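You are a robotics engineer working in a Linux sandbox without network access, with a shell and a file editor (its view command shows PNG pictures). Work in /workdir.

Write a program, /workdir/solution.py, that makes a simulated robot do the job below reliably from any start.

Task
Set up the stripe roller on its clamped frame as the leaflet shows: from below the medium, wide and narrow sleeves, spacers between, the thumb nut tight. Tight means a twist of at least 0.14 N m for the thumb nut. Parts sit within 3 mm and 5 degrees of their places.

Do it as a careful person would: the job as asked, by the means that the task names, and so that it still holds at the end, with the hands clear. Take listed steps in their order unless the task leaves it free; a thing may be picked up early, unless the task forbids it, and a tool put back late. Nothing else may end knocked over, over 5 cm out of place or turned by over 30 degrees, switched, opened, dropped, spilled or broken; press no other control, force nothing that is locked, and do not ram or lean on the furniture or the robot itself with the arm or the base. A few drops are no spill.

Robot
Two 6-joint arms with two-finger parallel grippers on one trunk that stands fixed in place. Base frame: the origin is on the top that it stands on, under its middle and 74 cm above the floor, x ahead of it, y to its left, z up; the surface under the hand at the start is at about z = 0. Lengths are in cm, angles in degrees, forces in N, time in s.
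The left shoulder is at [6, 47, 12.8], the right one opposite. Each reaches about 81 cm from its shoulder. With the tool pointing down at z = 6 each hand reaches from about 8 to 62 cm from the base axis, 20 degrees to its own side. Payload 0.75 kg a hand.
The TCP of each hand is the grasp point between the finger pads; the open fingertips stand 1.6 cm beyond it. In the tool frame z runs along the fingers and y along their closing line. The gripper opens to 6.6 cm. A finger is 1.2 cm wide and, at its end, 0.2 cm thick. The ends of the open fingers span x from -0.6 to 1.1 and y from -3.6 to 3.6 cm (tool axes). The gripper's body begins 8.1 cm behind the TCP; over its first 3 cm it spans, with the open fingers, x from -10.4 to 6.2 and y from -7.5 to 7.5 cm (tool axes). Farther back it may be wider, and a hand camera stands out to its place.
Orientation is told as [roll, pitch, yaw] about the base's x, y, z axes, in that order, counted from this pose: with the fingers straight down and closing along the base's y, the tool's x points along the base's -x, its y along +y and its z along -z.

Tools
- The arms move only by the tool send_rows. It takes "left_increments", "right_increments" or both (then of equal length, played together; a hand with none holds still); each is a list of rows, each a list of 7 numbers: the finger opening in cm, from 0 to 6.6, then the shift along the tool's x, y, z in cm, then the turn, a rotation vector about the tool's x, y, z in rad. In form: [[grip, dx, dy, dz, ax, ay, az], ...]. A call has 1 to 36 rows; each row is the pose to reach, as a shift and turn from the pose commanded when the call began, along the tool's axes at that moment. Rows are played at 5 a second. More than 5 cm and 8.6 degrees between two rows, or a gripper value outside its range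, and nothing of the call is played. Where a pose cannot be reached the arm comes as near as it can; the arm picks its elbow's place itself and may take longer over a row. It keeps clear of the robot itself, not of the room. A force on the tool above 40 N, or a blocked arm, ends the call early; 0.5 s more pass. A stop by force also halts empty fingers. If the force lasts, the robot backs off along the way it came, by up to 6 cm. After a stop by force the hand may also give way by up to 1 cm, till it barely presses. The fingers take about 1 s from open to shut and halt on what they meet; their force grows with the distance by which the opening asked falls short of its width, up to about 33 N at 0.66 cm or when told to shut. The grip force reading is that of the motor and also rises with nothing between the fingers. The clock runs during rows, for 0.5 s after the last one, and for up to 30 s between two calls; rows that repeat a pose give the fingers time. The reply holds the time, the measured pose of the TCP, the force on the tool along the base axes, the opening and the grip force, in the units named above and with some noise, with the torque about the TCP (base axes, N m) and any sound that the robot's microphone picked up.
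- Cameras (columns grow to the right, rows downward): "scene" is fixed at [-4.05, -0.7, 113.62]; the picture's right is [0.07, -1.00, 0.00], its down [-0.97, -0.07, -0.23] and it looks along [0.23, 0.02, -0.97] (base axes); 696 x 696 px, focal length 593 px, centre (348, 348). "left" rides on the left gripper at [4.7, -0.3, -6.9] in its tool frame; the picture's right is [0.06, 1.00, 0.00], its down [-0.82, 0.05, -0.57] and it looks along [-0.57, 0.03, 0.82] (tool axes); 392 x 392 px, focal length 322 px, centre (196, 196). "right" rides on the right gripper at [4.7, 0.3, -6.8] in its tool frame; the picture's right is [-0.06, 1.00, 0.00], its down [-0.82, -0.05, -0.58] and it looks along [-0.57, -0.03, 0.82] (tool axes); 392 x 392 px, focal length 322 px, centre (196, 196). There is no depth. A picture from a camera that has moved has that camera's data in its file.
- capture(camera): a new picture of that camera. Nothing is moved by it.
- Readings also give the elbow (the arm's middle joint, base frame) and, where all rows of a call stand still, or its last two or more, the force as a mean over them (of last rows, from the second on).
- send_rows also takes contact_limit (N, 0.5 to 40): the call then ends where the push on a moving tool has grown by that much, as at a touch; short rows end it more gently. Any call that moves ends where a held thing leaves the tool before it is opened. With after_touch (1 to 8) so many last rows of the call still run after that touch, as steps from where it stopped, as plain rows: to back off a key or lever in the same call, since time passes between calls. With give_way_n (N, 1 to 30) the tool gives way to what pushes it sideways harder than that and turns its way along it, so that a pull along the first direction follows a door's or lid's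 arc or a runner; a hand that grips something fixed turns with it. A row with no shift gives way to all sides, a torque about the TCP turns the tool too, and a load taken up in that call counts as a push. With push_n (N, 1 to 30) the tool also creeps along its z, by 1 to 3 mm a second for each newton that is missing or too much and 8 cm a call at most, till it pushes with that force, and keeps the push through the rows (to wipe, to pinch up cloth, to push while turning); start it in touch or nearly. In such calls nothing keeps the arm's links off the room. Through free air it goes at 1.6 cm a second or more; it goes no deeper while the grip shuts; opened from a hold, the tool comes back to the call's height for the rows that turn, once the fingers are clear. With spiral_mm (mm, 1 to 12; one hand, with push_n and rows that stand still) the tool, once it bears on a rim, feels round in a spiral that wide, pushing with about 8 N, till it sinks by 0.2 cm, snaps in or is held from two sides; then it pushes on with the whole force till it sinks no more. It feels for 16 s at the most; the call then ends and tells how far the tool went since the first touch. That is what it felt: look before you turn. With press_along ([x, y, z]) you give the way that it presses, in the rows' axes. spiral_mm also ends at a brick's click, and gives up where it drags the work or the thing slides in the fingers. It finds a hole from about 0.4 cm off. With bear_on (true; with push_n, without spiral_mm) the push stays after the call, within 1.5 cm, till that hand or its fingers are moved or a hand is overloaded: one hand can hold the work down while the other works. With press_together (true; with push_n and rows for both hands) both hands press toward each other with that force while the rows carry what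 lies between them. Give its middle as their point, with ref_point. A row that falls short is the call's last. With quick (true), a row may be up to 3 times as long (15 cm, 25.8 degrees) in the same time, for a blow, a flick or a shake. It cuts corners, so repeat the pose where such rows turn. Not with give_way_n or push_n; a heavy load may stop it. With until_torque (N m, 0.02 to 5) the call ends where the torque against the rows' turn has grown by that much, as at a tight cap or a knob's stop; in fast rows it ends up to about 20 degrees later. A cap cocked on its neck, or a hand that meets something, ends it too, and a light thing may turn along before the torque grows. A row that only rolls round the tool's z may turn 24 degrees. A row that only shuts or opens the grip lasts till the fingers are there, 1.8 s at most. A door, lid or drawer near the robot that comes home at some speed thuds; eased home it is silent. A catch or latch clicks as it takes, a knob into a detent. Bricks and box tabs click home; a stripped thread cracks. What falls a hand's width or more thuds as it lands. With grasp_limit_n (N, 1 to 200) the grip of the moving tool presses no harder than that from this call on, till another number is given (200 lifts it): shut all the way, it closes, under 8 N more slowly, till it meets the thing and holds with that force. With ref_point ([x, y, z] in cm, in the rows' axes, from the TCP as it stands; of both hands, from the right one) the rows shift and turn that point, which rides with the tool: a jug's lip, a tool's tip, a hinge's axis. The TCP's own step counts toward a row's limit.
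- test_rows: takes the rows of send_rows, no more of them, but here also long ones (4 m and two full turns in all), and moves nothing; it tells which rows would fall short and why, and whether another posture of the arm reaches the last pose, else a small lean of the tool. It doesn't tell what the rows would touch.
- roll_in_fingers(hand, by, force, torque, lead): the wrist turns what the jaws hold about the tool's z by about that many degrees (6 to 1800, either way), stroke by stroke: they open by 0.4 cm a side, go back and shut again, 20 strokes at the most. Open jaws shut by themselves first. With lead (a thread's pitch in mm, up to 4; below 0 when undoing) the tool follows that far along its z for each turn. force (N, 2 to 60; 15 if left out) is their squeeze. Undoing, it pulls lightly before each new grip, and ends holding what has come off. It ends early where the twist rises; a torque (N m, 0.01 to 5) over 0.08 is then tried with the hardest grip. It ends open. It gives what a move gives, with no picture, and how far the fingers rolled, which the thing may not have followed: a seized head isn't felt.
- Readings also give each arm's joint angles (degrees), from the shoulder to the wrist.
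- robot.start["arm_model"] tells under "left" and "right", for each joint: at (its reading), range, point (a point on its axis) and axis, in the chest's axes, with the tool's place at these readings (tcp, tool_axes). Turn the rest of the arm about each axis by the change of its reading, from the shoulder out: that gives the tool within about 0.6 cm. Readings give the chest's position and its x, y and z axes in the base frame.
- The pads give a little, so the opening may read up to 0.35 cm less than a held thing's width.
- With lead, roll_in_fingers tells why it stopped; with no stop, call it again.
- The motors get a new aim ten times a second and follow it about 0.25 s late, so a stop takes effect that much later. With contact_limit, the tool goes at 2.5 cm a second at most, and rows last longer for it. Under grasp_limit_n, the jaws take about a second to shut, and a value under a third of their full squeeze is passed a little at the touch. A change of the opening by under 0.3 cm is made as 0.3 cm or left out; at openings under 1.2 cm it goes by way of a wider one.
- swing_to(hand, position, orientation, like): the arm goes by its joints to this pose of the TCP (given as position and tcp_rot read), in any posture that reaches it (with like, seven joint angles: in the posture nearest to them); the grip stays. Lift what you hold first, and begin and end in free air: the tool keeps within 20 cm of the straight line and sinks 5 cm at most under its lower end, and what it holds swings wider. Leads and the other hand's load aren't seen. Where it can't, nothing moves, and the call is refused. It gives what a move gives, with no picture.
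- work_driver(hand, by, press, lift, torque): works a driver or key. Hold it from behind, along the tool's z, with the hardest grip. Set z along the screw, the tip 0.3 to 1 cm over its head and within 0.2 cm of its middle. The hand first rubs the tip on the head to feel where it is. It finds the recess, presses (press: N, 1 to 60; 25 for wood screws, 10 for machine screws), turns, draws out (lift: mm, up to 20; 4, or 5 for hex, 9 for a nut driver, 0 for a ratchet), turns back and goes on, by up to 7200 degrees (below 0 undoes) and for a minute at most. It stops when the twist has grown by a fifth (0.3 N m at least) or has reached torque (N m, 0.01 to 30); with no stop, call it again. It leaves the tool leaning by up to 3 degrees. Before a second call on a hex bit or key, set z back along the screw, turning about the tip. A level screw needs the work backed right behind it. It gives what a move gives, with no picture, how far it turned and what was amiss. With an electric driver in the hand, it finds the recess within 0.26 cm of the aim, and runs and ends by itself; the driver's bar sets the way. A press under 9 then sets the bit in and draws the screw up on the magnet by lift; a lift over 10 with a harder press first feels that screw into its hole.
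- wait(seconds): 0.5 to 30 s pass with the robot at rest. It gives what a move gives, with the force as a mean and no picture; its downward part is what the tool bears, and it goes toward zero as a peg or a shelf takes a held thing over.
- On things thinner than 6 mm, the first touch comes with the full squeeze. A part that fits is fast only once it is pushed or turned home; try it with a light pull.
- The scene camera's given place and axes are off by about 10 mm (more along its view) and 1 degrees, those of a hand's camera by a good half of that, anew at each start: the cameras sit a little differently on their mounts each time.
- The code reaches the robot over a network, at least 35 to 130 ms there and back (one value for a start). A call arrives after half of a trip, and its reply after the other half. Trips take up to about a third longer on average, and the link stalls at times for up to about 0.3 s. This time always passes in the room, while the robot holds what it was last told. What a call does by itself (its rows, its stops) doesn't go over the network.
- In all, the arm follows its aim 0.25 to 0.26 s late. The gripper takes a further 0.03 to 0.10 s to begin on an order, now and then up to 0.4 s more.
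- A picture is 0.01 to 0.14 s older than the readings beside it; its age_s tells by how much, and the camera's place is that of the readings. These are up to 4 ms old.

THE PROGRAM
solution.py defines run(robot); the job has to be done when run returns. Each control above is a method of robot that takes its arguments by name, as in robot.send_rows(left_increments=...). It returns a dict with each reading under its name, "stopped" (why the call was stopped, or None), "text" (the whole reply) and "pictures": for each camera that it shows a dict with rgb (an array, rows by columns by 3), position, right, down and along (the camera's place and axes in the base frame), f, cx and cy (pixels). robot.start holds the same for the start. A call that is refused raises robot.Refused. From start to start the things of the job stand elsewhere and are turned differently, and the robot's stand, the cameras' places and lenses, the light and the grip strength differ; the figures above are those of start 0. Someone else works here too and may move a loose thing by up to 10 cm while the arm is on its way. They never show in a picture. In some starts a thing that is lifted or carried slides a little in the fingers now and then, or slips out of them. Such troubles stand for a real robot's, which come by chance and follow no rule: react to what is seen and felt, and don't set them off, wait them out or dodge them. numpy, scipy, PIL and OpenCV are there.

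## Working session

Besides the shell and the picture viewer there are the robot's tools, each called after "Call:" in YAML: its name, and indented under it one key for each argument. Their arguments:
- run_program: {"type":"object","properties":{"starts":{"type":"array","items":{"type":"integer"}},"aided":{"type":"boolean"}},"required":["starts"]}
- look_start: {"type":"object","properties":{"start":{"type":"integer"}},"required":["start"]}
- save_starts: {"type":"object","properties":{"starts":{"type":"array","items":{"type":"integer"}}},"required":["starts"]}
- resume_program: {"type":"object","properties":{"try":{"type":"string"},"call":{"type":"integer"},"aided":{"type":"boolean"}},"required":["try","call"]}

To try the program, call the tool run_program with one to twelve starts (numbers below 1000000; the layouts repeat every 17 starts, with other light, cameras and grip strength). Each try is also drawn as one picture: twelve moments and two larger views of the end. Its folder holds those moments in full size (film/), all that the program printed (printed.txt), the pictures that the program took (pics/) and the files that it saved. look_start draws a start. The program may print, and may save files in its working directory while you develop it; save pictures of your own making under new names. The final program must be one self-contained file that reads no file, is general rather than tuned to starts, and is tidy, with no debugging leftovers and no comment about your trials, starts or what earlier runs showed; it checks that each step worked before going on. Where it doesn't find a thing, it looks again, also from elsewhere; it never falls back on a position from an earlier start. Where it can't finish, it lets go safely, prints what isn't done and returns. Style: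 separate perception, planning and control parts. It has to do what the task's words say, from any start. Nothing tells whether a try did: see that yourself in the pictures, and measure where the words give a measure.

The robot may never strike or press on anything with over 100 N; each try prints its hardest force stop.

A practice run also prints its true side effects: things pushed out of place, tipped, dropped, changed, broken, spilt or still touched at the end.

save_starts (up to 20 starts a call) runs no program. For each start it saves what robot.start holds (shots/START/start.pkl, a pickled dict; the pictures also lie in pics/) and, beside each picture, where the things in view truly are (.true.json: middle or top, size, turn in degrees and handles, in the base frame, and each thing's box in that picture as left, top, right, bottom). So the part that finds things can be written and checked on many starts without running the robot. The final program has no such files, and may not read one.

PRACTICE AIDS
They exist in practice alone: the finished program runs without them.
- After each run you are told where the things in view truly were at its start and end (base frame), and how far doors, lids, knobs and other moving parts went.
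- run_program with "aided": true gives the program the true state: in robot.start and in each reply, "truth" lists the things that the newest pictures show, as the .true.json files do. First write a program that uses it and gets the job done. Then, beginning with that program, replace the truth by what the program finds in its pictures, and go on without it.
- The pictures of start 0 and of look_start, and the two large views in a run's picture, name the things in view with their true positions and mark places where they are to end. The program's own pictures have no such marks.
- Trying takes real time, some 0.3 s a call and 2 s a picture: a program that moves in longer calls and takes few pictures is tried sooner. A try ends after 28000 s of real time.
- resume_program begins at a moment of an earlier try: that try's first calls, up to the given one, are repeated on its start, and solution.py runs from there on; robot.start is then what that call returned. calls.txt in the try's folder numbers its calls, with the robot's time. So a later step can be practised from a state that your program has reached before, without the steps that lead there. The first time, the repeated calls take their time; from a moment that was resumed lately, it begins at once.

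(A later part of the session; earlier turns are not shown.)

```bash
cd /workdir/dev; cat src/60_arm* src/70_job*
```

```text
# ======================================================================== control: the arms

JOINT_ERRORS = np.array([0.3, 0.5, 0.5, 1.5, 1.2, 3.5]) * DEG    # how far the readings may be off
FRICTION = np.array([0.32, 0.62, 0.6, 0, 0, 0]) * DEG            # how far a moving joint trails its aim
SAG = np.array([[-0.7, -0.4, -0.9, -3, -1.2, -2], [0.7, 1.2, 0.5, 3, 1.2, 2]]) * DEG   # and a free one, besides


class Link:
    """The line to the robot; it keeps the last readings."""

    def __init__(self, robot):
        self.robot, self.readings = robot, robot.start

    def call(self, name, **arguments):
        try:
            self.readings = getattr(self.robot, name)(**arguments)
        except self.robot.Refused as refusal:
            raise Trouble(f"the robot refused {name}: {refusal}") from refusal
        return self.readings

    def picture(self, camera):
        return self.robot.capture(camera=camera)["pictures"][camera]


class Arm:
    """One arm with its hand and camera.

    Poses are true ones, as far as the camera has shown how the joints' readings are off.
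    """

    def __init__(self, link, side):
        start = link.readings
        self.link, self.side = link, side
        self.linkage = Linkage(start["arm_model"][side], np.array(start["chest position"]))
        self.mount = self.read.inverse() @ camera_pose(start["pictures"][side])
        self.aim, self.grip = self.read, OPEN
        self.trail = np.zeros(6)
        self.offsets, self.doubt = np.zeros(6), np.diag(JOINT_ERRORS ** 2)
        self.learned_at = self.linkage.angles(self.read)
        self.load = None      # (part, its pose in the tool's frame)
        self.frame = None     # the roller's frame as this arm's camera saw it last

    def reading(self, name):
        return np.array(self.link.readings[f"{self.side}_{name}"])

    @property
    def read(self):
        turned = Rotation.from_euler("xyz", self.reading("tcp_rot"), degrees=True).as_matrix()
        return Pose(self.reading("position"), turned @ FINGERS_DOWN)

    @property
    def tool(self):
        return self.linkage.pose(self.linkage.angles(self.read) + self.offsets)

    @property
    def width(self):
        return float(self.reading("grip_width"))

    @property
    def held(self):
        return self.tool @ self.load[1]

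    @property
    def azimuth(self):
        x, y, _ = self.tool.R[:, 1]
        return np.arctan2(-x, y)

    def holding(self, place, azimuth):
        """The tool's pose that holds its part upright at a place."""
        held = self.held
        spin = about_z(azimuth - self.azimuth) @ turn_onto(held.axis, UP)
        return self.tool.turned(spin, held.p).shifted(place - held.p)

    # ---- moving

    def send(self, aims, **options):
        """Play poses as rows. Tells why the call was stopped, if it was."""
        steps = [self.aim.inverse() @ aim for aim in aims]
        rows = [[float(v) for v in (self.grip, *step.p, *turn_vector(step.R))] for step in steps]
        stopped = self.link.call("send_rows", **{f"{self.side}_increments": rows}, **options)["stopped"]
        strayed = np.linalg.norm(aims[-1].p - self.read.p) > 2.5
        self.aim = self.read if stopped or strayed or "push_n" in options else aims[-1]
        return stopped

    def follow(self, way, **options):
        """Move along poses, leading each joint by what its friction takes."""
        for first in range(0, len(way), 34):
            angles = self.linkage.angles(self.read)
            sag = np.clip(self.linkage.angles(self.aim) - angles - self.trail, *SAG)
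            aims, last, trail = [], angles, self.trail
            for tool in way[first:first + 34]:
                goal = self.linkage.angles(tool) - self.offsets
                trail = np.where(np.abs(goal - last) > 0.03 * DEG, np.sign(goal - last) * FRICTION, trail)
                aims.append(self.linkage.pose(goal + sag + trail))
                last = goal
            aims = [step for a, b in zip([self.aim] + aims, aims) for step in line(a, b, 4.5, 8 * DEG)]
            for part in range(0, len(aims), 36):
                stopped = self.send(aims[part:part + 36], **options)
                if stopped:
                    self.trail = np.zeros(6)
                    return stopped
            now = self.linkage.angles(self.read)
            left = np.clip(self.linkage.angles(self.aim) - now - sag, -FRICTION, FRICTION)
            self.trail = np.where(np.abs(now - angles) > 1.5 * DEG, trail, left)
        return None

    def move(self, way):
        stopped = self.follow(way)
        if stopped:
            raise Trouble(f"the {self.side} arm was stopped: {stopped}")

    def settle(self, goal, sideways, vertical, tries=5):
        """Go straight to a pose and work off what is left at the fingertips, within two tolerances."""
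        aim = goal
        for _ in range(tries):
            self.move(line(self.tool, aim, 1.0))
            miss = self.tool.place(FINGERTIP) - goal.place(FINGERTIP)
            if np.hypot(*miss[:2]) < sideways and abs(miss[2]) < vertical:
                break
            aim = goal.shifted(miss[2] * UP) if abs(miss[2]) < 0.7 * vertical else goal

    def lower(self, top, depth, step):
        """Go straight down from a pose, step by step, and tell whether nothing was in the way."""
        for share in np.linspace(0, 1, int(np.ceil(depth / step)) + 1)[1:]:
            goal = top.shifted(-share * depth * UP)
            self.move(line(self.tool, goal, 0.7))
            if self.tool.place(FINGERTIP)[2] - goal.place(FINGERTIP)[2] > 0.4 + 0.1 * step:
                return False
        return True

    def spin(self, to, step=23 * DEG, **options):
        """Turn the last joint alone to an angle. Tells why the call was stopped, if it was."""
        by = to - self.linkage.angles(self.aim)[5]
        turns = np.linspace(0, by, int(abs(by) / step) + 2)[1:]
        rows = [[self.grip, 0.0, 0.0, 0.0, 0.0, 0.0, float(angle)] for angle in turns]
        stopped = self.link.call("send_rows", **{f"{self.side}_increments": rows}, **options)["stopped"]
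        self.aim = self.read if stopped else self.aim @ Pose(R=about_z(by))
        return stopped

    def set_grip(self, opening, **options):
        self.grip = opening
        self.send([self.aim] * 2, **options)

    # ---- seeing

    def look(self):
        view = View(self.link.picture(self.side), self.tool @ self.mount)
        return view.without(finger_hulls(self.tool, self.width))

    def find_mount(self):
        """Correct the camera's place on the hand by where it sees the fingers."""
        view = View(self.link.picture(self.side), self.tool @ self.mount)
        fit = fit_shape(view, fingers_shape(self.width), Guess(self.tool, 0.45, 0.4 * DEG, 0.4 * DEG, (4.7, 0, -6.9)))
        if not fit or fit.support < 0.55:
            return False
        self.mount = fit.pose.inverse() @ view.pose
        return True

    def learn(self, fit, height, facing=None):
        """Learn the joints' offsets from a thing that stands upright with its pivot at a known height.

        A pose for `facing` tells how it is turned. Gives the thing's pose as it then appears.
        """
        angles, before = self.linkage.angles(self.read), self.tool
        moved = min(1.0, np.linalg.norm(angles - self.learned_at) / (40 * DEG))
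        self.doubt, self.learned_at = self.doubt + np.diag(moved * (0.15 * JOINT_ERRORS + 0.05 * DEG) ** 2), angles
        axes, points, _ = self.linkage.chain(angles + self.offsets)
        effect = np.vstack([np.cross(axes, fit.pivot - points)[:, 2], axes.T])
        miss = np.array([height - fit.pivot[2], *turn_vector((facing or upright(fit.pose)).R @ fit.pose.R.T)])
        noise = 4 * fit.covariance[2:, 2:] + np.diag([0.3, 0.5 * DEG, 0.5 * DEG, 1.2 * DEG if facing else 9]) ** 2
        weight = np.linalg.inv(effect @ self.doubt @ effect.T + noise)
        if miss @ weight @ miss < 30:
            gain = self.doubt @ effect.T @ weight
            self.offsets = self.offsets + gain @ miss
            self.doubt = self.doubt - gain @ effect @ self.doubt
        return self.tool @ before.inverse() @ fit.pose

    @property
    def tilt_doubt(self):
        """How far the true upright may be from the one that this arm reckons with."""
        axes = self.linkage.chain(self.linkage.angles(self.read))[0][:, :2]
        return float(np.sqrt(np.linalg.eigvalsh(axes.T @ self.doubt @ axes).max() + (1.0 * DEG) ** 2))


# ======================================================================== control: the job

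def fused(offsets):
    """The weighted mean of (offset, covariance) pairs, and its spread in the worst level direction."""
    weights = [np.linalg.inv(covariance) for _, covariance in offsets]
    covariance = np.linalg.inv(sum(weights))
    mean = covariance @ sum(w @ offset for w, (offset, _) in zip(weights, offsets))
    return mean, float(np.sqrt(np.linalg.eigvalsh(covariance[:2, :2]).max()))


def fit_target(view, roller, fitted, part, height, held):
    """From a fit of the whole roller, a closer one of the rod or the tube that a part has to go over."""
    screens = [(part_shape(part), held)]
    if part is ORANGE_CAP:
        shape, guess = Shape([(ROD_SECTION, None)]), Guess(roller.pose, (0.2, 0.2, 0.05), 0.1 * DEG, pivot=height * UP)
        screens.append((stack_shape(fitted), roller.pose))
    elif part.entry == TUBE_TOP:
        shape, guess = stack_shape(fitted[1:]), Guess(roller.pose, (0.2, 0.2, 0.05), 1 * DEG, pivot=height * UP)
    else:
        return roller
    fit = fit_shape(view, shape, guess, screens)
    if not fit or fit.support < 0.4:
        return replace(roller, covariance=roller.covariance + np.diag([0.2, 0.2, 0, 0, 0, 0]) ** 2)
    if part is ORANGE_CAP:
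        fit.covariance[3:, 3:] += (1 * DEG) ** 2 * np.eye(3)
    return fit


def offset_between(view, held, roller, height):
    """Shift and turn that bring the held part upright onto the roller's axis at a height, with covariance."""
    goal = roller.pose.place(height * UP)
    offset = np.concatenate([goal - held.pose.p, np.cross(held.pose.axis, roller.pose.axis)])
    covariance = 2 * (held.covariance_at(held.pose.p) + roller.covariance_at(goal))
    distance = np.linalg.norm(goal - view.pose.p)
    depth = np.outer(*[unit((goal - view.pose.p) * [1, 1, 0.5])] * 2)
    covariance[:3, :3] += (0.035 * distance) ** 2 * depth + np.diag([0.02, 0.02, 0.05]) ** 2
    covariance[3:, 3:] += (0.3 * DEG) ** 2 * np.eye(3) + (1.2 * DEG) ** 2 * (np.eye(3) - depth)
    return offset, covariance


class Job:
    def __init__(self, robot):
        self.link = Link(robot)
        self.arms = {side: Arm(self.link, side) for side in ("left", "right")}
        self.room = Room()
        self.scene_error = np.zeros(3)

    def other(self, arm):
        return self.arms["left" if arm.side == "right" else "right"]

    # ---- getting about

    def obstacles(self, arm):
        other = self.other(arm)
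        return dict(self.room.obstacles(), other=arm_balls(other.linkage, other.tool, OPEN) + [0, 0, 0, 1.5])

    def travel(self, arm, goal, beside=None):
        space = Space(arm.linkage, self.obstacles(arm), arm.width, arm.load, beside)
        arm.move(route(space, arm.tool, goal))

    def park(self):
        for arm in self.arms.values():
            if np.linalg.norm(arm.tool.p - parked(arm.linkage).p) > 3:
                self.travel(arm, parked(arm.linkage))

    # ---- finding things

    def without_robot(self, view):
        hulls = [cylinder_hull(Pose(), *TRUNK_FOOT)]
        for arm in self.arms.values():
            hulls += [cylinder_hull(Pose(arm.linkage.shoulder * [1, 1, 0]), *size) for size in ARM_FOOT]
        return view.without(hulls)

    def survey(self, picture=None):
        """Bring the room up to date from the scene camera."""
        picture = picture or self.link.picture("scene")
        view = self.without_robot(View(picture, camera_pose(picture).shifted(-self.scene_error)))
        room = self.room
        room.leaflet = room.leaflet or find_leaflet(view)
        if not room.frame:
            fit = find_frame(view.without(room.hulls()))
            room.frame = fit and upright(fit.pose)
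        view = view.without(room.hulls(), 0)
        lost = []
        for part in LEAFLET_ORDER[len(room.fitted):]:
            fit = part in room.loose and fit_standing(view, part, room.loose[part].p, 0.6)
            if fit:
                view = view.without([part_hull(part, fit.pose)], 1)
                room.loose[part] = Pose(fit.pose.p * [1, 1, 0])
            else:
                lost.append(part)
        room.loose.update({part: Pose(fit.pose.p * [1, 1, 0]) for part, fit in find_parts(view, lost).items()})

    def sight_frame(self, arm, spread):
        """Look at the roller from where the hand is, and note where it is for this arm."""
        guess = Guess(arm.frame or self.room.frame, (spread, spread, 0.6), arm.tilt_doubt, 2.5 * DEG, 12 * UP)
        fit = fit_shape(arm.look(), roller_shape(self.room.fitted), guess)
        if not fit or fit.support < 0.45:
            raise Trouble(f"the {arm.side} hand's camera does not find the frame")
        arm.frame = upright(arm.learn(fit, 12, self.room.frame), 12)

    def get_ready(self):
        self.survey(self.link.readings["pictures"]["scene"])
        self.park()
        self.room = Room()
        self.survey()
        if not self.room.frame:
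            raise Trouble("the frame is not to be seen")
        for arm in self.arms.values():
            arm.set_grip(OPEN)
            arm.find_mount()
            point = self.room.frame.place(10 * UP)
            self.travel(arm, aimed(arm.mount, point, arm.linkage.bearing(point), 25 * DEG, 32))
            self.sight_frame(arm, 1.8)
        error = self.room.frame.p - np.mean([arm.frame.p for arm in self.arms.values()], 0)
        self.scene_error = self.room.frame.p * UP + error * [1, 1, 0]
        self.room.shift(-self.scene_error)

    # ---- taking a part

    def sight_part(self, arm, part, place, spread):
        """Where a part stands, by the hand's camera."""
        guess = Guess(Pose(place), (spread, spread, min(spread, 0.6)), arm.tilt_doubt, pivot=part.grip_height * UP)
        fit = fit_shape(arm.look(), part_shape(part), guess)
        if not is_clear(fit):
            raise Trouble(f"the {part.name} is not where it was")
        place = upright(arm.learn(fit, part.grip_height), part.grip_height).p
        self.room.loose[part] = Pose(place * [1, 1, 0])
        return place

    def sight_load(self, arm, view, shift=0.3, tilt=3 * DEG):
        """Fit the held part in its own hand's view."""
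        part, _ = arm.load
        guess = Guess(arm.held, shift, tilt, pivot=part.grip_height * UP)
        fit = fit_shape(view, part_shape(part), guess)
        if not is_clear(fit):
            raise Trouble(f"the {part.name} does not sit in the fingers as it should")
        arm.load = part, arm.tool.inverse() @ fit.pose
        return fit

    def pick(self, arm, part, azimuth, tilt):
        place = self.room.loose[part].p
        arm.grip = part.opening
        self.travel(arm, backed(grasp(part, place, azimuth, tilt), STANDOFF))
        place = self.sight_part(arm, part, place, 1.3)
        arm.settle(backed(grasp(part, place, azimuth, tilt), 3.5), 0.3, 0.5)
        place = self.sight_part(arm, part, place, 0.4)
        arm.settle(grasp(part, place, azimuth, tilt), 0.15, 0.2)
        place = self.sight_part(arm, part, place, 0.2)
        goal = grasp(part, place, azimuth, tilt)
        if np.linalg.norm(goal.p - arm.tool.p) > 0.18:
            arm.settle(goal, 0.12, 0.15)
        in_hand = arm.tool.inverse() @ Pose(place)
        arm.set_grip(0.0)
        if abs(arm.width - part.grip_width + 0.1) > 0.45:
            raise Trouble(f"the fingers did not close on the {part.name}")
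        arm.load = part, in_hand
        del self.room.loose[part]
        arm.move(line(arm.tool, arm.tool.shifted(3 * UP), 0.8))
        self.sight_load(arm, arm.look())

    def put_down(self, arm, place, azimuth):
        part = arm.load[0]
        goal = arm.holding(place, azimuth)
        self.travel(arm, goal.shifted(5 * UP))
        self.sight_load(arm, arm.look())
        goal = arm.holding(place, azimuth)
        arm.settle(goal.shifted(UP), 0.3, 0.3)
        arm.move(line(arm.tool, goal.shifted(-0.25 * UP), 0.3))
        self.let_go(arm)
        self.room.loose[part] = Pose(place)

    def let_go(self, arm):
        arm.set_grip(arm.load[0].release)
        arm.load = None
        arm.move(line(arm.tool, backed(arm.tool, 7), 1.2))

    # ---- putting a part on the rod

    def watch(self, arm, azimuth, height, across):
        """Set the other hand's camera on the roller, clear of where this arm is going to work."""
        part, watcher, frame = arm.load[0], self.other(arm), self.room.frame
        tilt = angle_between(arm.tool.axis, -UP)
        sweep = np.vstack([arm_balls(arm.linkage, grasp(part, frame.place(h * UP), azimuth, tilt), OPEN)
                           for h in (height + 4, height, part.seat)])
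        obstacles = dict(self.room.obstacles(), other=sweep + [0, 0, 0, 1.5])
        point = frame.place((max(height, 8) - 0.5) * UP)
        self.travel(watcher, plan_watch(watcher.linkage, watcher.mount, obstacles, point, across))

    def offset_by_watcher(self, arm, height, spread):
        part, watcher = arm.load[0], self.other(arm)
        shape, roller = part_shape(part), roller_shape(self.room.fitted)
        pivot = min(height, ROD_TIP) * UP
        view = watcher.look()
        across = Pose(watcher.frame.p - arm.frame.p)
        guess = Guess(watcher.frame, spread, watcher.tilt_doubt, 1.5 * DEG, pivot)
        stack = fit_shape(view.without(finger_hulls(across @ arm.tool, arm.width), 6), roller, guess,
                          [(shape, across @ arm.held)])
        if not stack or stack.support < 0.45:
            raise Trouble("the watching hand does not see the roller")
        across = Pose(stack.pivot - arm.frame.place(pivot))
        view = view.without(finger_hulls(across @ arm.tool, arm.width), 4)
        held = fit_shape(view, shape, Guess(across @ arm.held, 0.45, 1.5 * DEG), [(roller, stack.pose)])
        if not is_clear(held):
            raise Trouble(f"the watching hand does not see the {part.name}")
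        watcher.frame = upright(watcher.learn(stack, pivot[2]), pivot[2])
        return offset_between(view, held, fit_target(view, stack, self.room.fitted, part, height, held.pose), height)

    def offset_by_holder(self, arm, height):
        """The same by the holding hand's camera, in a list that is empty if it does not see enough."""
        part, view = arm.load[0], arm.look()
        held = self.sight_load(arm, view)
        if part is TUBE:
            return []
        guess = Guess(arm.frame, 0.4, 0.8 * DEG, 1.5 * DEG, min(height, ROD_TIP) * UP)
        stack = fit_shape(view, roller_shape(self.room.fitted), guess, [(part_shape(part), held.pose)])
        if not stack or stack.support < 0.5:
            return []
        return [offset_between(view, held, fit_target(view, stack, self.room.fitted, part, height, held.pose), height)]

    def measure(self, arm, height, tolerance=np.inf):
        """Shift and turn that the held part needs to be on the roller's axis at a height, by both hands' cameras."""
        offsets = self.offset_by_holder(arm, height) + [self.offset_by_watcher(arm, height, 0.4)]
        offset, doubt = fused(offsets)
        if doubt > tolerance:
            self.watch(arm, arm.azimuth, height, self.other(arm).azimuth)
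            offset, doubt = fused(offsets + [self.offset_by_watcher(arm, height, 0.7)])
        arm.frame = Pose(arm.held.p + offset[:3] - height * UP, arm.frame.R)
        return offset

    def line_up(self, arm, height, tolerance):
        """Bring the held part onto the roller's axis at a height; gives the tool's pose for that."""
        for _ in range(5):
            offset = self.measure(arm, height, 1.6 * tolerance)
            goal = arm.tool.turned(turn(offset[3:]), arm.held.p).shifted(offset[:3])
            near = np.linalg.norm(offset[:3] * [1, 1, 0.3]) < 4 * tolerance and np.linalg.norm(offset[3:]) < 2 * DEG
            arm.settle(goal, tolerance, min(0.4, 2.5 * tolerance))
            if near:
                return goal
        raise Trouble(f"the {arm.load[0].name} could not be lined up")

    def bring_over(self, arm, azimuth):
        """Carry the held part to a little over what it has to fit."""
        part = arm.load[0]
        self.watch(arm, azimuth, ROD_TIP - 0.7, azimuth)
        self.sight_frame(self.other(arm), 0.7)
        goal = arm.holding(arm.frame.place((ROD_TIP + 1.4) * UP), azimuth)
        self.travel(arm, goal.shifted(1.5 * UP))
        arm.settle(goal, 0.3, 0.4)
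        goal = self.line_up(arm, ROD_TIP + 1, 0.2)
        if part.entry < ROD_TIP and not arm.lower(goal, ROD_TIP + 0.3 - part.entry, 3):
            raise Trouble(f"the {part.name} did not pass over the rod")
        if part is TUBE:
            self.watch(arm, azimuth, part.entry, azimuth)
            self.offset_by_watcher(arm, part.entry, 0.7)

    def enter(self, arm):
        """Get the held part started on what it has to fit; gives the tool's pose and the part's height then."""
        part = arm.load[0]
        for _ in range(5):
            goal = self.line_up(arm, part.entry + 0.35, 0.08)
            if arm.lower(goal, 1.1, 0.28):
                miss = self.measure(arm, part.entry - 0.75)
                if miss[2] > -0.35 and np.hypot(*miss[:2]) < 0.8:
                    return goal.shifted((miss[2] - 1.1) * UP), part.entry - 0.75
            arm.settle(goal.shifted(0.2 * UP), 0.3, 0.25)
        raise Trouble(f"the {part.name} does not go on")

    def put_on(self, arm, azimuth):
        part, frame = arm.load[0], self.room.frame
        self.bring_over(arm, azimuth)
        goal, height = self.enter(arm)
        space = Space(arm.linkage, self.room.obstacles(), part.release, beside="roller")
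        lowest = lowest_release(space, part.seat, lambda h: arm.tool.shifted(frame.place(h * UP) - arm.held.p))
        arm.lower(goal, max(0.01, height - lowest - 0.1), 1.5)
        self.let_go(arm)
        self.check_seat(arm, part)
        self.room.fitted.append(part)

    def height_on_roller(self, arm, part):
        """How high a part sits over its seat, by a hand's camera; None if it is not seen near there."""
        view, shape, roller = arm.look(), part_shape(part), roller_shape(self.room.fitted)
        guess = Guess(arm.frame, 0.5, arm.tilt_doubt, 1.5 * DEG, part.seat * UP)
        stack = fit_shape(view, roller, guess, [(shape, arm.frame.shifted(part.seat * UP))])
        if not stack or stack.support < 0.45:
            raise Trouble("the roller is not to be seen")
        guess = Guess(stack.pose @ Pose((part.seat + 0.5) * UP), (0.1, 0.1, 0.33), 1 * DEG)
        fit = fit_shape(view, shape, guess, [(roller, stack.pose)])
        arm.frame = upright(arm.learn(stack, part.seat, self.room.frame), part.seat)
        return stack.pose.local(fit.pose.p)[2] - part.seat if is_clear(fit) else None

    def check_seat(self, arm, part):
        room = replace(self.room, fitted=self.room.fitted + [part])
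        point = self.room.frame.place(max(part.seat, 9) * UP)
        obstacles = self.obstacles(arm) | room.obstacles()
        goal = plan_watch(arm.linkage, arm.mount, obstacles, point)
        arm.move(route(Space(arm.linkage, obstacles, arm.width), arm.tool, goal))
        height = self.height_on_roller(arm, part)
        print("SEAT", part.name, height)
        if height is None or abs(height) > 0.3:
            raise Trouble(f"the {part.name} is not on its seat")

    def screw_on(self, arm, azimuth):
        self.bring_over(arm, azimuth)
        goal = self.line_up(arm, ROD_TIP + 0.35, 0.08)
        arm.lower(goal, 0.6, 0.3)
        self.measure(arm, ROD_TIP, 9)
        watcher = self.other(arm)
        watcher.move(line(watcher.tool, backed(watcher.tool, 6)))
        self.measure(arm, ROD_TIP, 9)
        print("MARK")
        for _ in range(4):
            self.link.call("roll_in_fingers", hand=arm.side, by=1000, lead=1.0, torque=0.2)
            print(arm.read.p, arm.width, self.link.readings["text"])
            arm.look()
            watcher.look()

    def take(self, part, side, azimuth, tilt):
        arm = self.arms[side]
        try:
            self.pick(arm, part, azimuth, tilt)
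            return arm
        except Trouble as trouble:
            print("TROUBLE", trouble)
            if arm.load:
                raise
            arm.set_grip(part.opening)
            arm.move(line(arm.tool, backed(arm.tool, 5)))

    def run(self):
        self.get_ready()
        self.go_on()

    def go_on(self):
        linkages = {side: arm.linkage for side, arm in self.arms.items()}
        for part in LEAFLET_ORDER[len(self.room.fitted):]:
            for attempt in range(4):
                self.park()
                self.survey()
                plan = plan_part(linkages, self.room, part) or plan_relay(linkages, self.room, part)
                print(part.name, plan)
                arm = self.take(part, plan.side, plan.pick_azimuth, plan.tilt)
                if arm and plan.place is not None:
                    self.put_down(arm, plan.place, plan.put_azimuth)
                elif arm:
                    (self.screw_on if part is NUT else self.put_on)(arm, plan.put_azimuth)
                    break


def run(robot):
    try:
        Job(robot).run()
    except Trouble as trouble:
        print("Not done:", trouble)
```

```bash
cd /workdir/dev; cat src/30_vision* src/40_survey*
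```

```text
# ======================================================================== perception: pictures

# hue, hue tolerance (degrees) and least saturation after white balance
HUES = {"yellow": (57, 17, 0.4), "orange": (25, 9, 0.62), "blue": (220, 20, 0.3),
        "green": (133, 30, 0.25), "red": (2, 9, 0.45), "wood": (33, 8, 0.33)}


def ramp(x, low, high):
    return np.clip((x - low) / (high - low), 0, 1)


def lookup(image, uv):
    """Bilinear samples of an image at points of any leading shape; zero outside it."""
    flat = uv.reshape(len(uv), -1, 2).astype(np.float32)
    return cv2.remap(image, flat, None, cv2.INTER_LINEAR).reshape(uv.shape[:-1] + image.shape[2:])


def edge_directions(channels):
    """Edge direction as a doubled angle, of length near 1 on a clear edge."""
    gx = cv2.Sobel(channels, cv2.CV_32F, 1, 0) / 8
    gy = cv2.Sobel(channels, cv2.CV_32F, 0, 1) / 8
    xx, xy, yy = (gx * gx).sum(2), (gx * gy).sum(2), (gy * gy).sum(2)
    return np.dstack([xx - yy, 2 * xy]) / (xx + yy + 0.04)[..., None]


def camera_pose(picture):
    left, _, right = np.linalg.svd(np.column_stack([picture[k] for k in ("right", "down", "along")]))
    return Pose(picture["position"], left @ right)


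class View:
    """A picture, its camera's pose, and the pixels that something in front makes useless."""

    def __init__(self, picture, pose=None):
        self.rgb = np.asarray(picture["rgb"], np.float32)
        self.pose = pose or camera_pose(picture)
        self.f = picture["f"]
        self.centre = np.array([picture["cx"], picture["cy"]]) - 0.5
        self.clear = np.zeros(self.rgb.shape[:2], np.float32)
        self.clear[3:-3, 3:-3] = 1
        self._colours = {}

    def project(self, points):
        q = self.pose.local(points)
        return self.f * q[..., :2] / np.maximum(q[..., 2:], 0.5) + self.centre

    def on_level(self, uv, height):
        """Where the rays through pixels meet a level plane."""
        uv = np.asarray(uv, float)
        rays = np.concatenate([(uv - self.centre) / self.f, np.ones_like(uv[..., :1])], -1) @ self.pose.R.T
        return self.pose.p + rays * (height - self.pose.p[2]) / np.minimum(rays[..., 2:], -1e-3)

    def without(self, hulls, margin=2):
        """The same view with the outlines of some convex bodies (corner lists) masked."""
        other = object.__new__(View)
        other.__dict__.update(self.__dict__, clear=self.clear.copy())
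        for corners in hulls:
            corners = corners[self.pose.local(corners)[:, 2] > 0.5]
            if len(corners) > 2:
                outline = cv2.convexHull(np.round(self.project(corners)).astype(np.int32))
                cv2.fillConvexPoly(other.clear, outline, 0)
                cv2.polylines(other.clear, [outline], True, 0, 2 * margin + 1)
        return other

    @cached_property
    def channels(self):
        """Brightness and two colour differences, on a scale with even noise."""
        r, g, b = np.moveaxis(np.sqrt(self.rgb + 8), 2, 0)
        return cv2.GaussianBlur(np.dstack([(r + g + b) / 3, 0.8 * (r - g), 0.8 * b - 0.4 * (r + g)]),
                                (0, 0), 0.7)

    @cached_property
    def edges(self):
        return edge_directions(self.channels)

    @cached_property
    def hsv(self):
        """Hue, saturation and value, with the commonest dull colour as grey of value 1."""
        smooth = cv2.GaussianBlur(self.rgb, (0, 0), 0.9) + 2
        value = smooth.max(2)
        dull = (smooth.min(2) > 0.68 * value) & (value > 50) & (value < 235)
        if dull.sum() < 100:
            dull[:] = True
        cast = np.median(smooth[dull] / smooth[dull].mean(1, keepdims=True), 0)
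        return cv2.cvtColor((smooth / cast / np.median(value[dull])).astype(np.float32), cv2.COLOR_RGB2HSV)

    def colour(self, name):
        """How well each pixel suits a colour, from 0 to 1."""
        if name not in self._colours:
            hue, saturation, value = np.moveaxis(self.hsv, 2, 0)
            dull = 1 - ramp(saturation, 0.25, 0.4)
            if name in HUES:
                middle, tolerance, least = HUES[name]
                off = np.abs((hue - middle + 180) % 360 - 180)
                suits = (1 - ramp(off, tolerance - 3, tolerance + 3)) * ramp(saturation, least - 0.1, least + 0.05)
            elif name == "black":
                suits = (1 - ramp(value, 0.55, 1.0)) * (1 - ramp(saturation, 0.4, 0.55))
            elif name == "white":
                suits = dull * ramp(value, 0.45, 1.3)
            elif name == "print":
                busy = cv2.GaussianBlur(np.linalg.norm(self.edges, axis=2), (0, 0), 4)
                suits = ramp(busy, 0.15, 0.4) * cv2.GaussianBlur(dull * ramp(value, 0.9, 1.3), (0, 0), 3)
            else:
                suits = dull * ramp(value, 0.15, 0.4)
            self._colours[name] = suits.astype(np.float32)
        return self._colours[name]


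# ======================================================================== perception: shapes

class Shape:
    """Turned bodies on one axis, boxes, and loose straight edges, in their own frame."""

    def __init__(self, bodies=(), boxes=(), lines=(), patches=()):
        self.bodies = bodies      # (section, colour or None)
        self.boxes = boxes        # only hide things
        self.lines = lines        # (start, end)
        self.patches = patches    # (points, colour)

    def hides(self, eye, points):
        """Which points the shape hides from the eye."""
        ray = points - eye
        ray = np.where(np.abs(ray) < 1e-9, 1e-9, ray)
        reach = 1 - 0.06 / np.linalg.norm(ray, axis=1)
        hidden = np.zeros(len(points), bool)
        for low, high in self.boxes:
            t = (np.array([low, high])[:, None] - eye) / ray
            enter, leave = t.min(0).max(1), t.max(0).min(1)
            hidden |= (enter < np.minimum(leave, reach - 0.01)) & (leave > 0)
        if not self.bodies:
            return hidden
        faces = np.vstack([np.hstack([s, np.roll(s, -1, 0)]) for s, _ in self.bodies])
        flat = np.abs(faces[:, 1] - faces[:, 3]) < 1e-6
        a, b, c, rise = (ray[:, :2] ** 2).sum(1), ray[:, :2] @ eye[:2], eye[:2] @ eye[:2], ray[:, 2]
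        r0, h0, r1, _ = faces[flat].T[..., None]
        t = (h0 - eye[2]) / rise
        r = np.sqrt(np.maximum(a * t * t + 2 * b * t + c, 0))
        hidden |= ((t > 0) & (t < reach) & ((r - r0) * (r - r1) < 0)).any(0)
        r0, h0, r1, h1 = faces[~flat].T[..., None]
        slope = (r1 - r0) / (h1 - h0)
        at_eye = r0 + slope * (eye[2] - h0)
        a, b, c = a - (slope * rise) ** 2 + 1e-9, b - at_eye * slope * rise, c - at_eye ** 2
        root = np.sqrt(np.maximum(b * b - a * c, 0))
        for t in ((-b - root) / a, (-b + root) / a):
            h = eye[2] + t * rise
            hidden |= ((root > 0) & (t > 0) & (t < reach) & ((h - h0) * (h - h1) < 0)).any(0)
        return hidden

    def outline(self, eye, f):
        """Visible edge points about 3 px apart: rows of place, direction and weight."""
        rows = []

        def add_line(start, end):
            seen = f * angle_between(start - eye, end - eye)
            count = int(np.clip(seen / 3, 1, 80))
            share = (np.arange(count)[:, None] + 0.5) / count
            rows.append(np.hstack([start + share * (end - start), np.tile([*unit(end - start), 1], (count, 1))]))

        for start, end in self.lines:
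            add_line(np.array(start, float), np.array(end, float))
        facing, away = np.arctan2(eye[1], eye[0]), np.hypot(eye[0], eye[1])
        for section, _ in self.bodies:
            step = np.roll(section, -1, 0) - section
            normal = unit(np.column_stack([step[:, 1], -step[:, 0]]))
            for i, (r, h) in enumerate(section):
                if r <= 0:
                    continue
                count = int(np.clip(2 * r * f / np.hypot(away, eye[2] - h), 12, 120))
                angle = np.arange(count) * 2 * np.pi / count
                to_eye = np.column_stack([away * np.cos(angle) - r, np.full(count, eye[2] - h)])
                before, after = to_eye @ normal[i - 1] > 0, to_eye @ normal[i] > 0
                at_wall = min(abs(normal[i - 1, 1]), abs(normal[i, 1])) < 0.1
                weight = np.where(before != after, 1.0, 0.4 * (before & at_wall))
                cos, sin, zero = np.cos(angle + facing), np.sin(angle + facing), np.zeros(count)
                rows.append(np.column_stack([r * cos, r * sin, zero + h, -sin, cos, zero, weight])[weight > 0])
                if normal[i, 0] > 0.99 and away > r:
                    for side in (-1, 1):
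                        foot = r * heading(facing + side * np.arccos(r / away)) + h * UP
                        add_line(foot, foot + step[i, 1] * UP)
        rows = np.vstack(rows)
        return rows[~self.hides(eye, rows[:, :3])]

    def surface(self, eye):
        """Visible points on the faces, by colour."""
        found = list(self.patches)
        around = np.array([heading(a) for a in np.arange(16) * np.pi / 8])
        for section, colour in self.bodies:
            spots = [a + (b - a) * (k + 0.5) / n for a, b in zip(section, np.roll(section, -1, 0))
                     for n in [int(np.linalg.norm(b - a) / 1.5 + 0.85)] for k in range(n)]
            if colour:
                found.append((np.vstack([r * around + h * UP for r, h in spots if r > 0]), colour))
        return [(points[~self.hides(eye, points)], colour) for points, colour in found]


def loop(corners):
    return list(zip(corners, np.roll(corners, -1, 0)))


def top_of(box):
    return box_corners(*box)[[1, 3, 7, 5]]


def spread(corners, count=5):
    """Points inside a parallelogram."""
    shares = (np.arange(count) + 0.5) / count
    return np.array([corners[0] + u * (corners[1] - corners[0]) + v * (corners[3] - corners[0])
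                     for u, v in product(shares, shares)])


def part_shape(part):
    return Shape([(part.section, part.colour)])


def roller_shape(fitted):
    """The frame with the parts that are on its rod."""
    bodies = [(ROD_SECTION, None), (WASHER_SECTION, None)]
    bodies += [(part.section + [0, part.seat], part.colour) for part in fitted]
    handle = np.array([[0, y, HANDLE[1][2] + 0.02] for y in (-10.5, -11.5, -12.5, -13.5, -19.0, -20.0)])
    return Shape(bodies, (POST, HANDLE), loop(top_of(BOARD)) + loop(top_of(POST)),
                 [(spread(top_of(BOARD)), "wood"), (spread(top_of(POST), 3), "wood"), (handle, "red")])


def stack_shape(fitted):
    """The parts on the rod without it: until the upper cap is on they may lean a little."""
    return Shape([(part.section + [0, part.seat], part.colour) for part in fitted])


def leaflet_page():
    (back, high), half = LEAFLET_RIDGE, LEAFLET_HALF_WIDTH
    return np.array([[0, -half, 0], [0, half, 0], [back, half, high], [back, -half, high]], float)


def fingers_shape(width):
    """The edges of both fingers that their own camera sees."""
    lines = []
    for side in (-1, 1):
        tip, near, far = (finger_slice(side, width, back) for back in (0, 2.3, 5.5))
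        lines += [(tip[0], tip[1]), (tip[1], far[1]), (tip[3], near[3]), (tip[0], near[0])]
    return Shape(lines=lines)


def finger_hulls(tool, width):
    return [tool.place(np.vstack([finger_slice(side, width, back) for back in (0, 2, 4.5, 6, 7.5)]))
            for side in (-1, 1)]


# ======================================================================== perception: fitting

@dataclass
class Guess:
    """Where a shape may be: spreads of shift and turn along its own axes, about a pivot."""
    pose: Pose
    shift: tuple
    tilt: float
    spin: float = 0.0
    pivot: tuple = (0, 0, 0)

    @property
    def spreads(self):
        return np.maximum([*np.broadcast_to(self.shift, 3), self.tilt, self.tilt, self.spin], 1e-5)

    def moved(self, x):
        rotation, pivot = turn(x[3:]), np.array(self.pivot, float)
        return self.pose @ Pose(x[:3] + pivot - rotation @ pivot, rotation)


@dataclass
class Fit:
    pose: Pose
    covariance: np.ndarray   # of the pivot's shift and of the turn, in base axes
    pivot: np.ndarray
    support: float           # share of the visible outline that lies on an edge
    colour: float            # how well the faces have their colour
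    seen: float              # share of the outline that is in view
    score: float

    def covariance_at(self, point):
        """Covariance of the shift at another point of the shape, and of the turn."""
        carry = np.eye(6)
        carry[:3, 3:] = np.cross(point - self.pivot, np.eye(3))
        return carry @ self.covariance @ carry.T


def traced(view, shape, pose, pivot, screens):
    """The outline in the picture: own points, weights, pixels, normals, and how a move shifts them."""
    rows = shape.outline(pose.local(view.pose.p), view.f)
    points = pose.place(rows[:, :3])
    keep = view.pose.local(points)[:, 2] > 1
    for other, where in screens:
        keep &= ~other.hides(where.local(view.pose.p), where.local(points))
    rows, points = rows[keep], points[keep]
    uv = view.project(points)
    along = unit(view.project(points + 0.01 * rows[:, 3:6] @ pose.R.T) - uv)
    normal = np.column_stack([-along[:, 1], along[:, 0]])
    depth = view.pose.local(points)[:, 2:]
    pull = np.hstack([normal * view.f, -((uv - view.centre) * normal).sum(1, keepdims=True)]) / depth
    pull = pull @ view.pose.R.T @ pose.R
    return rows[:, :3], rows[:, 6], uv, normal, np.hstack([pull, np.cross(rows[:, :3] - pivot, pull)])


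def nearest_edges(view, uv, normal, span):
    """Offset along each normal to the most fitting edge, and that edge's strength."""
    offsets = np.arange(-span - 1, span + 1.25, 0.5)
    across = np.column_stack([normal[:, 1], -normal[:, 0]])
    centres = uv[:, None] + offsets[:, None] * normal[:, None]
    limit = np.array(view.clear.shape[::-1]) - 1
    values = sum(lookup(view.channels, np.clip(centres + k * across[:, None], 0, limit)) for k in (-1, 0, 1)) / 3
    slope = np.linalg.norm(values[:, 2:] - values[:, :-2], axis=2)
    before, here, after, offsets = slope[:, :-2], slope[:, 1:-1], slope[:, 2:], offsets[2:-2]
    peaks = here * (here >= before) * (here > after)
    best = np.arange(len(uv)), (np.sqrt(peaks) * np.exp(-0.5 * (offsets / span) ** 2)).argmax(1)
    bend = np.minimum(before[best] - 2 * here[best] + after[best], -1e-6)
    return offsets[best[1]] + 0.5 * np.clip(0.5 * (before[best] - after[best]) / bend, -1, 1), peaks[best]


def candidates(view, shape, guess, screens, count, budget):
    """Best moves from a grid over the guess's spread, and the grid's step in pixels."""
    points, weight, uv, normal, jacobian = traced(view, shape, guess.pose, guess.pivot, screens)
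    near = np.flatnonzero((np.abs(uv - view.centre) < view.centre + 30).all(1))
    if len(near) < 8:
        return [], 0
    near = near[np.linspace(0, len(near) - 1, min(len(near), 150)).astype(int)]
    points, weight, normal = points[near], weight[near], normal[near]
    scaled = jacobian[near] * guess.spreads
    power, modes = np.linalg.eigh(scaled.T @ scaled / len(near))
    sizes, step = np.sqrt(np.maximum(power, 1e-9)), 1.5
    while np.prod(2 * np.floor(2.6 * sizes / step) + 1) > budget:
        step *= 1.1
    axes = [np.arange(-n, n + 1) * step / size for size in sizes for n in [int(2.6 * size / step)]]
    grid = np.stack(np.meshgrid(*axes), -1).reshape(-1, 6)
    grid = grid[(grid ** 2).sum(1) < 9]
    moves = grid @ modes.T * guess.spreads
    edges = cv2.GaussianBlur(view.edges * view.clear[..., None], (0, 0), 0.6 * step)
    wanted = np.column_stack([normal[:, 0] ** 2 - normal[:, 1] ** 2, 2 * normal[:, 0] * normal[:, 1]])
    wanted *= weight[:, None] / weight.sum() * max(1.0, 0.5 * step)
    faces = [face for face in shape.surface(guess.pose.local(view.pose.p)) if len(face[0])]
    to_camera, pivot = view.pose.inverse() @ guess.pose, np.array(guess.pivot, float)
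    scores = -0.004 * (grid ** 2).sum(1)
    for start in range(0, len(grid), 4000):
        chunk = slice(start, start + 4000)
        spins = (to_camera.R @ turn(moves[chunk, 3:])).astype(np.float32)
        origins = to_camera.place(moves[chunk, :3] + pivot).astype(np.float32)

        def pixels(own):
            q = (own - pivot).astype(np.float32) @ spins.transpose(0, 2, 1) + origins[:, None]
            return q[..., :2] / np.maximum(q[..., 2:], 0.5) * np.float32(view.f) + view.centre.astype(np.float32)

        scores[chunk] += lookup(edges, pixels(points)).reshape(len(spins), -1) @ wanted.ravel()
        for own, colour in faces:
            suits = lookup(view.colour(colour) * view.clear, pixels(own[::len(own) // 30 + 1]))
            scores[chunk] += 0.4 * suits.mean(1) / len(faces)
    best = []
    for _ in range(count):
        k = scores.argmax()
        if np.isfinite(scores[k]):
            best.append(moves[k])
            scores[np.linalg.norm((grid - grid[k]) * sizes, axis=1) < 1.8 * step] = -np.inf
    return best, step


def refine(view, shape, guess, x, span, screens):
    """Pull the outline onto the picture's edges, starting from move x."""
    prior = np.diag(guess.spreads ** -2.0)
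    spans = [s for s in (12, 9, 7, 5, 4, 3, 2.5) if s <= span] + [2, 2, 1.5, 1.5]
    for span in spans:
        pose = guess.moved(x)
        _, weight, uv, normal, jacobian = traced(view, shape, pose, guess.pivot, screens)
        clear = lookup(view.clear, uv) > 0.99 if len(uv) else np.zeros(0, bool)
        if clear.sum() < 8:
            return None
        seen = weight[clear].sum() / weight.sum()
        weight, jacobian = weight[clear], jacobian[clear]
        offset, strength = nearest_edges(view, uv[clear], normal[clear], span)
        sure = ramp(strength, 0.06, 0.25)
        trust = weight * sure * min(1.0, 60 / weight.sum()) / 0.35 ** 2
        change = np.zeros(6)
        for _ in range(5):
            miss = offset - jacobian @ change
            robust = trust / (1 + (miss / (0.28 * span)) ** 2)
            information = jacobian.T @ (jacobian * robust[:, None]) + prior
            change += np.linalg.solve(information, jacobian.T @ (robust * miss) - prior @ (x + change))
        x = x + change
    pose = guess.moved(x)
    support = float(weight @ (sure * np.exp(-(miss / 1.0) ** 2)) / weight.sum())
    suits = []
    for own, colour in shape.surface(pose.local(view.pose.p)):
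        uv = view.project(pose.place(own))
        if len(uv):
            suits += list(lookup(view.colour(colour), uv)[lookup(view.clear, uv) > 0.99])
    colour = float(np.mean(suits)) if suits else 0.5
    to_base = np.kron(np.eye(2), pose.R)
    score = (support + 0.4 * colour) * min(1.0, seen / 0.5) ** 0.25 - 0.004 * x @ prior @ x
    return Fit(pose, to_base @ np.linalg.inv(information) @ to_base.T, pose.place(guess.pivot),
               support, colour, seen, score)


def fit_shape(view, shape, guess, screens=(), count=4, budget=40000):
    """The best fit of a shape near a guess, or None. Screens are (shape, pose) in front of it."""
    moves, step = candidates(view, shape, guess, screens, count, budget)
    fits = [refine(view, shape, guess, x, 1.5 * step + 1, screens) for x in moves]
    return max(filter(None, fits), key=lambda fit: fit.score, default=None)


# ======================================================================== perception: the table

TABLE = ((-10.0, -56.0), (68.0, 56.0))


class TableMap:
    """A view redrawn from straight above, on level planes over the table."""

    def __init__(self, view, step):
        self.view, self.step = view, step
        x, y = (np.arange(low, high, step) for low, high in zip(*TABLE))
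        self.points = np.dstack([*np.meshgrid(x, y, indexing="ij"), np.zeros((len(x), len(y)))])
        self._pixels = {}

    def level(self, image, height):
        if height not in self._pixels:
            self._pixels[height] = self.view.project(self.points + height * UP)
        return lookup(image, self._pixels[height])

    def offsets(self, reach):
        steps = np.arange(-int(reach / self.step), int(reach / self.step) + 1) * self.step
        return np.dstack([*np.meshgrid(steps, steps, indexing="ij"), np.zeros((len(steps),) * 2)])

    def share(self, colour, height, region):
        """How much of a region round each place has the colour."""
        suits = self.level(self.view.colour(colour) * self.view.clear, height)
        return cv2.filter2D(suits, -1, np.float32(region / region.sum()))

    def circle(self, radius, height):
        """How much of a circle round each place lies on edges."""
        edges = edge_directions(self.level(self.view.channels, height))
        edges *= self.level(self.view.clear, height)[..., None]
        x, y, _ = np.moveaxis(self.offsets(radius + 0.5), 2, 0)
        band, angle = np.exp(-((np.hypot(x, y) - radius) / self.step) ** 2), 2 * np.arctan2(x, y)
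        return sum(cv2.filter2D(edges[..., k], -1, np.float32(band * wave(angle) / band.sum()))
                   for k, wave in enumerate((np.cos, np.sin)))

    def peaks(self, score, count, apart):
        places = []
        for _ in range(count):
            places.append(self.points.reshape(-1, 3)[score.argmax()])
            score = np.where(np.linalg.norm(self.points - places[-1], axis=2) < apart, -9, score)
        return places


def likely_places(table, part, count):
    """Places on the table where the upper faces of an upright part may show."""
    distance = np.linalg.norm(table.offsets(part.radius + 1), axis=2)
    rims, faces = [], []
    for (outer, height), (inner, other) in zip(part.section, np.roll(part.section, -1, 0)):
        if abs(height - other) < 1e-6 and outer > inner:
            rims += [table.circle(r, height) for r in (outer + 0.1, inner - 0.1) if r > 0.5]
            faces.append(table.share(part.colour, height, (distance <= outer) & (distance >= inner)))
    score = np.mean(rims, 0) + np.mean(faces, 0) * (0.3 if part.colour == "grey" else 0.7)
    if part.colour == "black":
        score -= 0.7 * table.share("black", 0.0, abs(distance - part.radius - 0.8) < 0.2)
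    return table.peaks(score, count, 2.5)


def cylinder_hull(pose, radius, low, high):
    rim = radius * np.array([heading(a) for a in np.arange(12) * np.pi / 6])
    return pose.place(np.vstack([rim + low * UP, rim + high * UP]))


def part_hull(part, pose):
    return cylinder_hull(pose, part.radius, 0, part.height)


def is_good(fit, part):
    """Whether a fit shows the part. The grey cap has the table's colour and only faint edges."""
    least_support, least_colour = {"grey": (0.4, 0.6), "white": (0.55, 0.15), "black": (0.5, 0.45)}.get(
        part.colour, (0.4, 0.4))
    return bool(fit) and fit.support > least_support and fit.colour > least_colour


def is_clear(fit):
    """Whether a fit from close by, where sheen and shade change the colours, shows its shape."""
    return bool(fit) and fit.support > 0.45 and fit.colour > 0.1


def fit_standing(view, part, place, spread=0.4):
    fit = fit_shape(view, part_shape(part), Guess(Pose(place), (spread, spread, 0.2), 1 * DEG), count=2, budget=1500)
    return fit if is_good(fit, part) else None


def find_parts(view, parts):
    """Fits of those of the parts that stand upright in the view."""
    found = {}
    for colour in ("yellow", "orange", "blue", "green", "white", "black", "grey"):
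        alike = [part for part in parts if part.colour == colour]
        if not alike:
            continue
        table = TableMap(view, 0.2)
        places = likely_places(table, alike[0], 4)
        tops = [place + alike[0].height * UP for place in places]
        fits = [[fit_standing(view, part, view.on_level(view.project(top), part.height) * [1, 1, 0]) for top in tops]
                for part in alike]
        scores = [[fit.score if fit else 0 for fit in row] for row in fits]
        for i, k in zip(*linear_sum_assignment(scores, maximize=True)):
            if fits[i][k]:
                found[alike[i]] = fits[i][k]
                view = view.without([part_hull(alike[i], fits[i][k].pose)], 1)
    return found


def find_frame(view):
    table, best = TableMap(view, 0.5), (-1, None)
    offsets = table.offsets(26)
    for yaw in np.arange(0, 360, 6) * DEG:
        own = offsets @ about_z(yaw)

        def over(box, rim=0.0):
            return ((own[..., :2] > np.array(box[0][:2]) - rim) & (own[..., :2] < np.array(box[1][:2]) + rim)).all(2)

        score = (table.share("wood", BOARD[1][2], over(BOARD)) + 0.7 * table.share("red", HANDLE[1][2] - 1, over(HANDLE))
                 - table.share("wood", BOARD[1][2], over(BOARD, 2.5) & ~over(BOARD, 0.5)))
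        best = max(best, (score.max(), Pose(table.peaks(score, 1, 0)[0], about_z(yaw))), key=lambda pair: pair[0])
    guess = Guess(best[1], (0.8, 1.0, 0.2), 0.5 * DEG, 3 * DEG, (0, -9, 0))
    fit = fit_shape(view, roller_shape([]), guess)
    return fit if fit and fit.support > 0.4 and fit.colour > 0.4 else None


def find_leaflet(view):
    """Pose of the leaflet, whose page faces the robot, or None."""
    page, best = leaflet_page(), (0.2, None)
    inside = spread(page, 7)
    outside = np.array([a + (b - a) * s for a, b in loop(page + 2 * unit(page - page.mean(0)) * [1.6, 1, 1.6])
                        for s in np.arange(8) / 8])
    places = TableMap(view, 1.5).points.reshape(-1, 1, 3)
    printed = view.colour("print") * view.clear
    for yaw in np.arange(-40, 41, 5) * DEG:
        def share(points):
            uv = view.project(places + points @ about_z(yaw).T)
            return lookup(printed, uv).sum(1) / np.maximum(lookup(view.clear, uv).sum(1), 0.7 * len(points))

        score = share(inside) - share(outside)
        best = max(best, (score.max(), Pose(places[score.argmax(), 0], about_z(yaw))), key=lambda pair: pair[0])
    shape = Shape(lines=loop(page), patches=[(inside, "print")])
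    fit = best[1] and fit_shape(view, shape, Guess(best[1], (1.2, 1.2, 0.3), 0.7 * DEG, 3 * DEG))
    return fit.pose if fit else None
```

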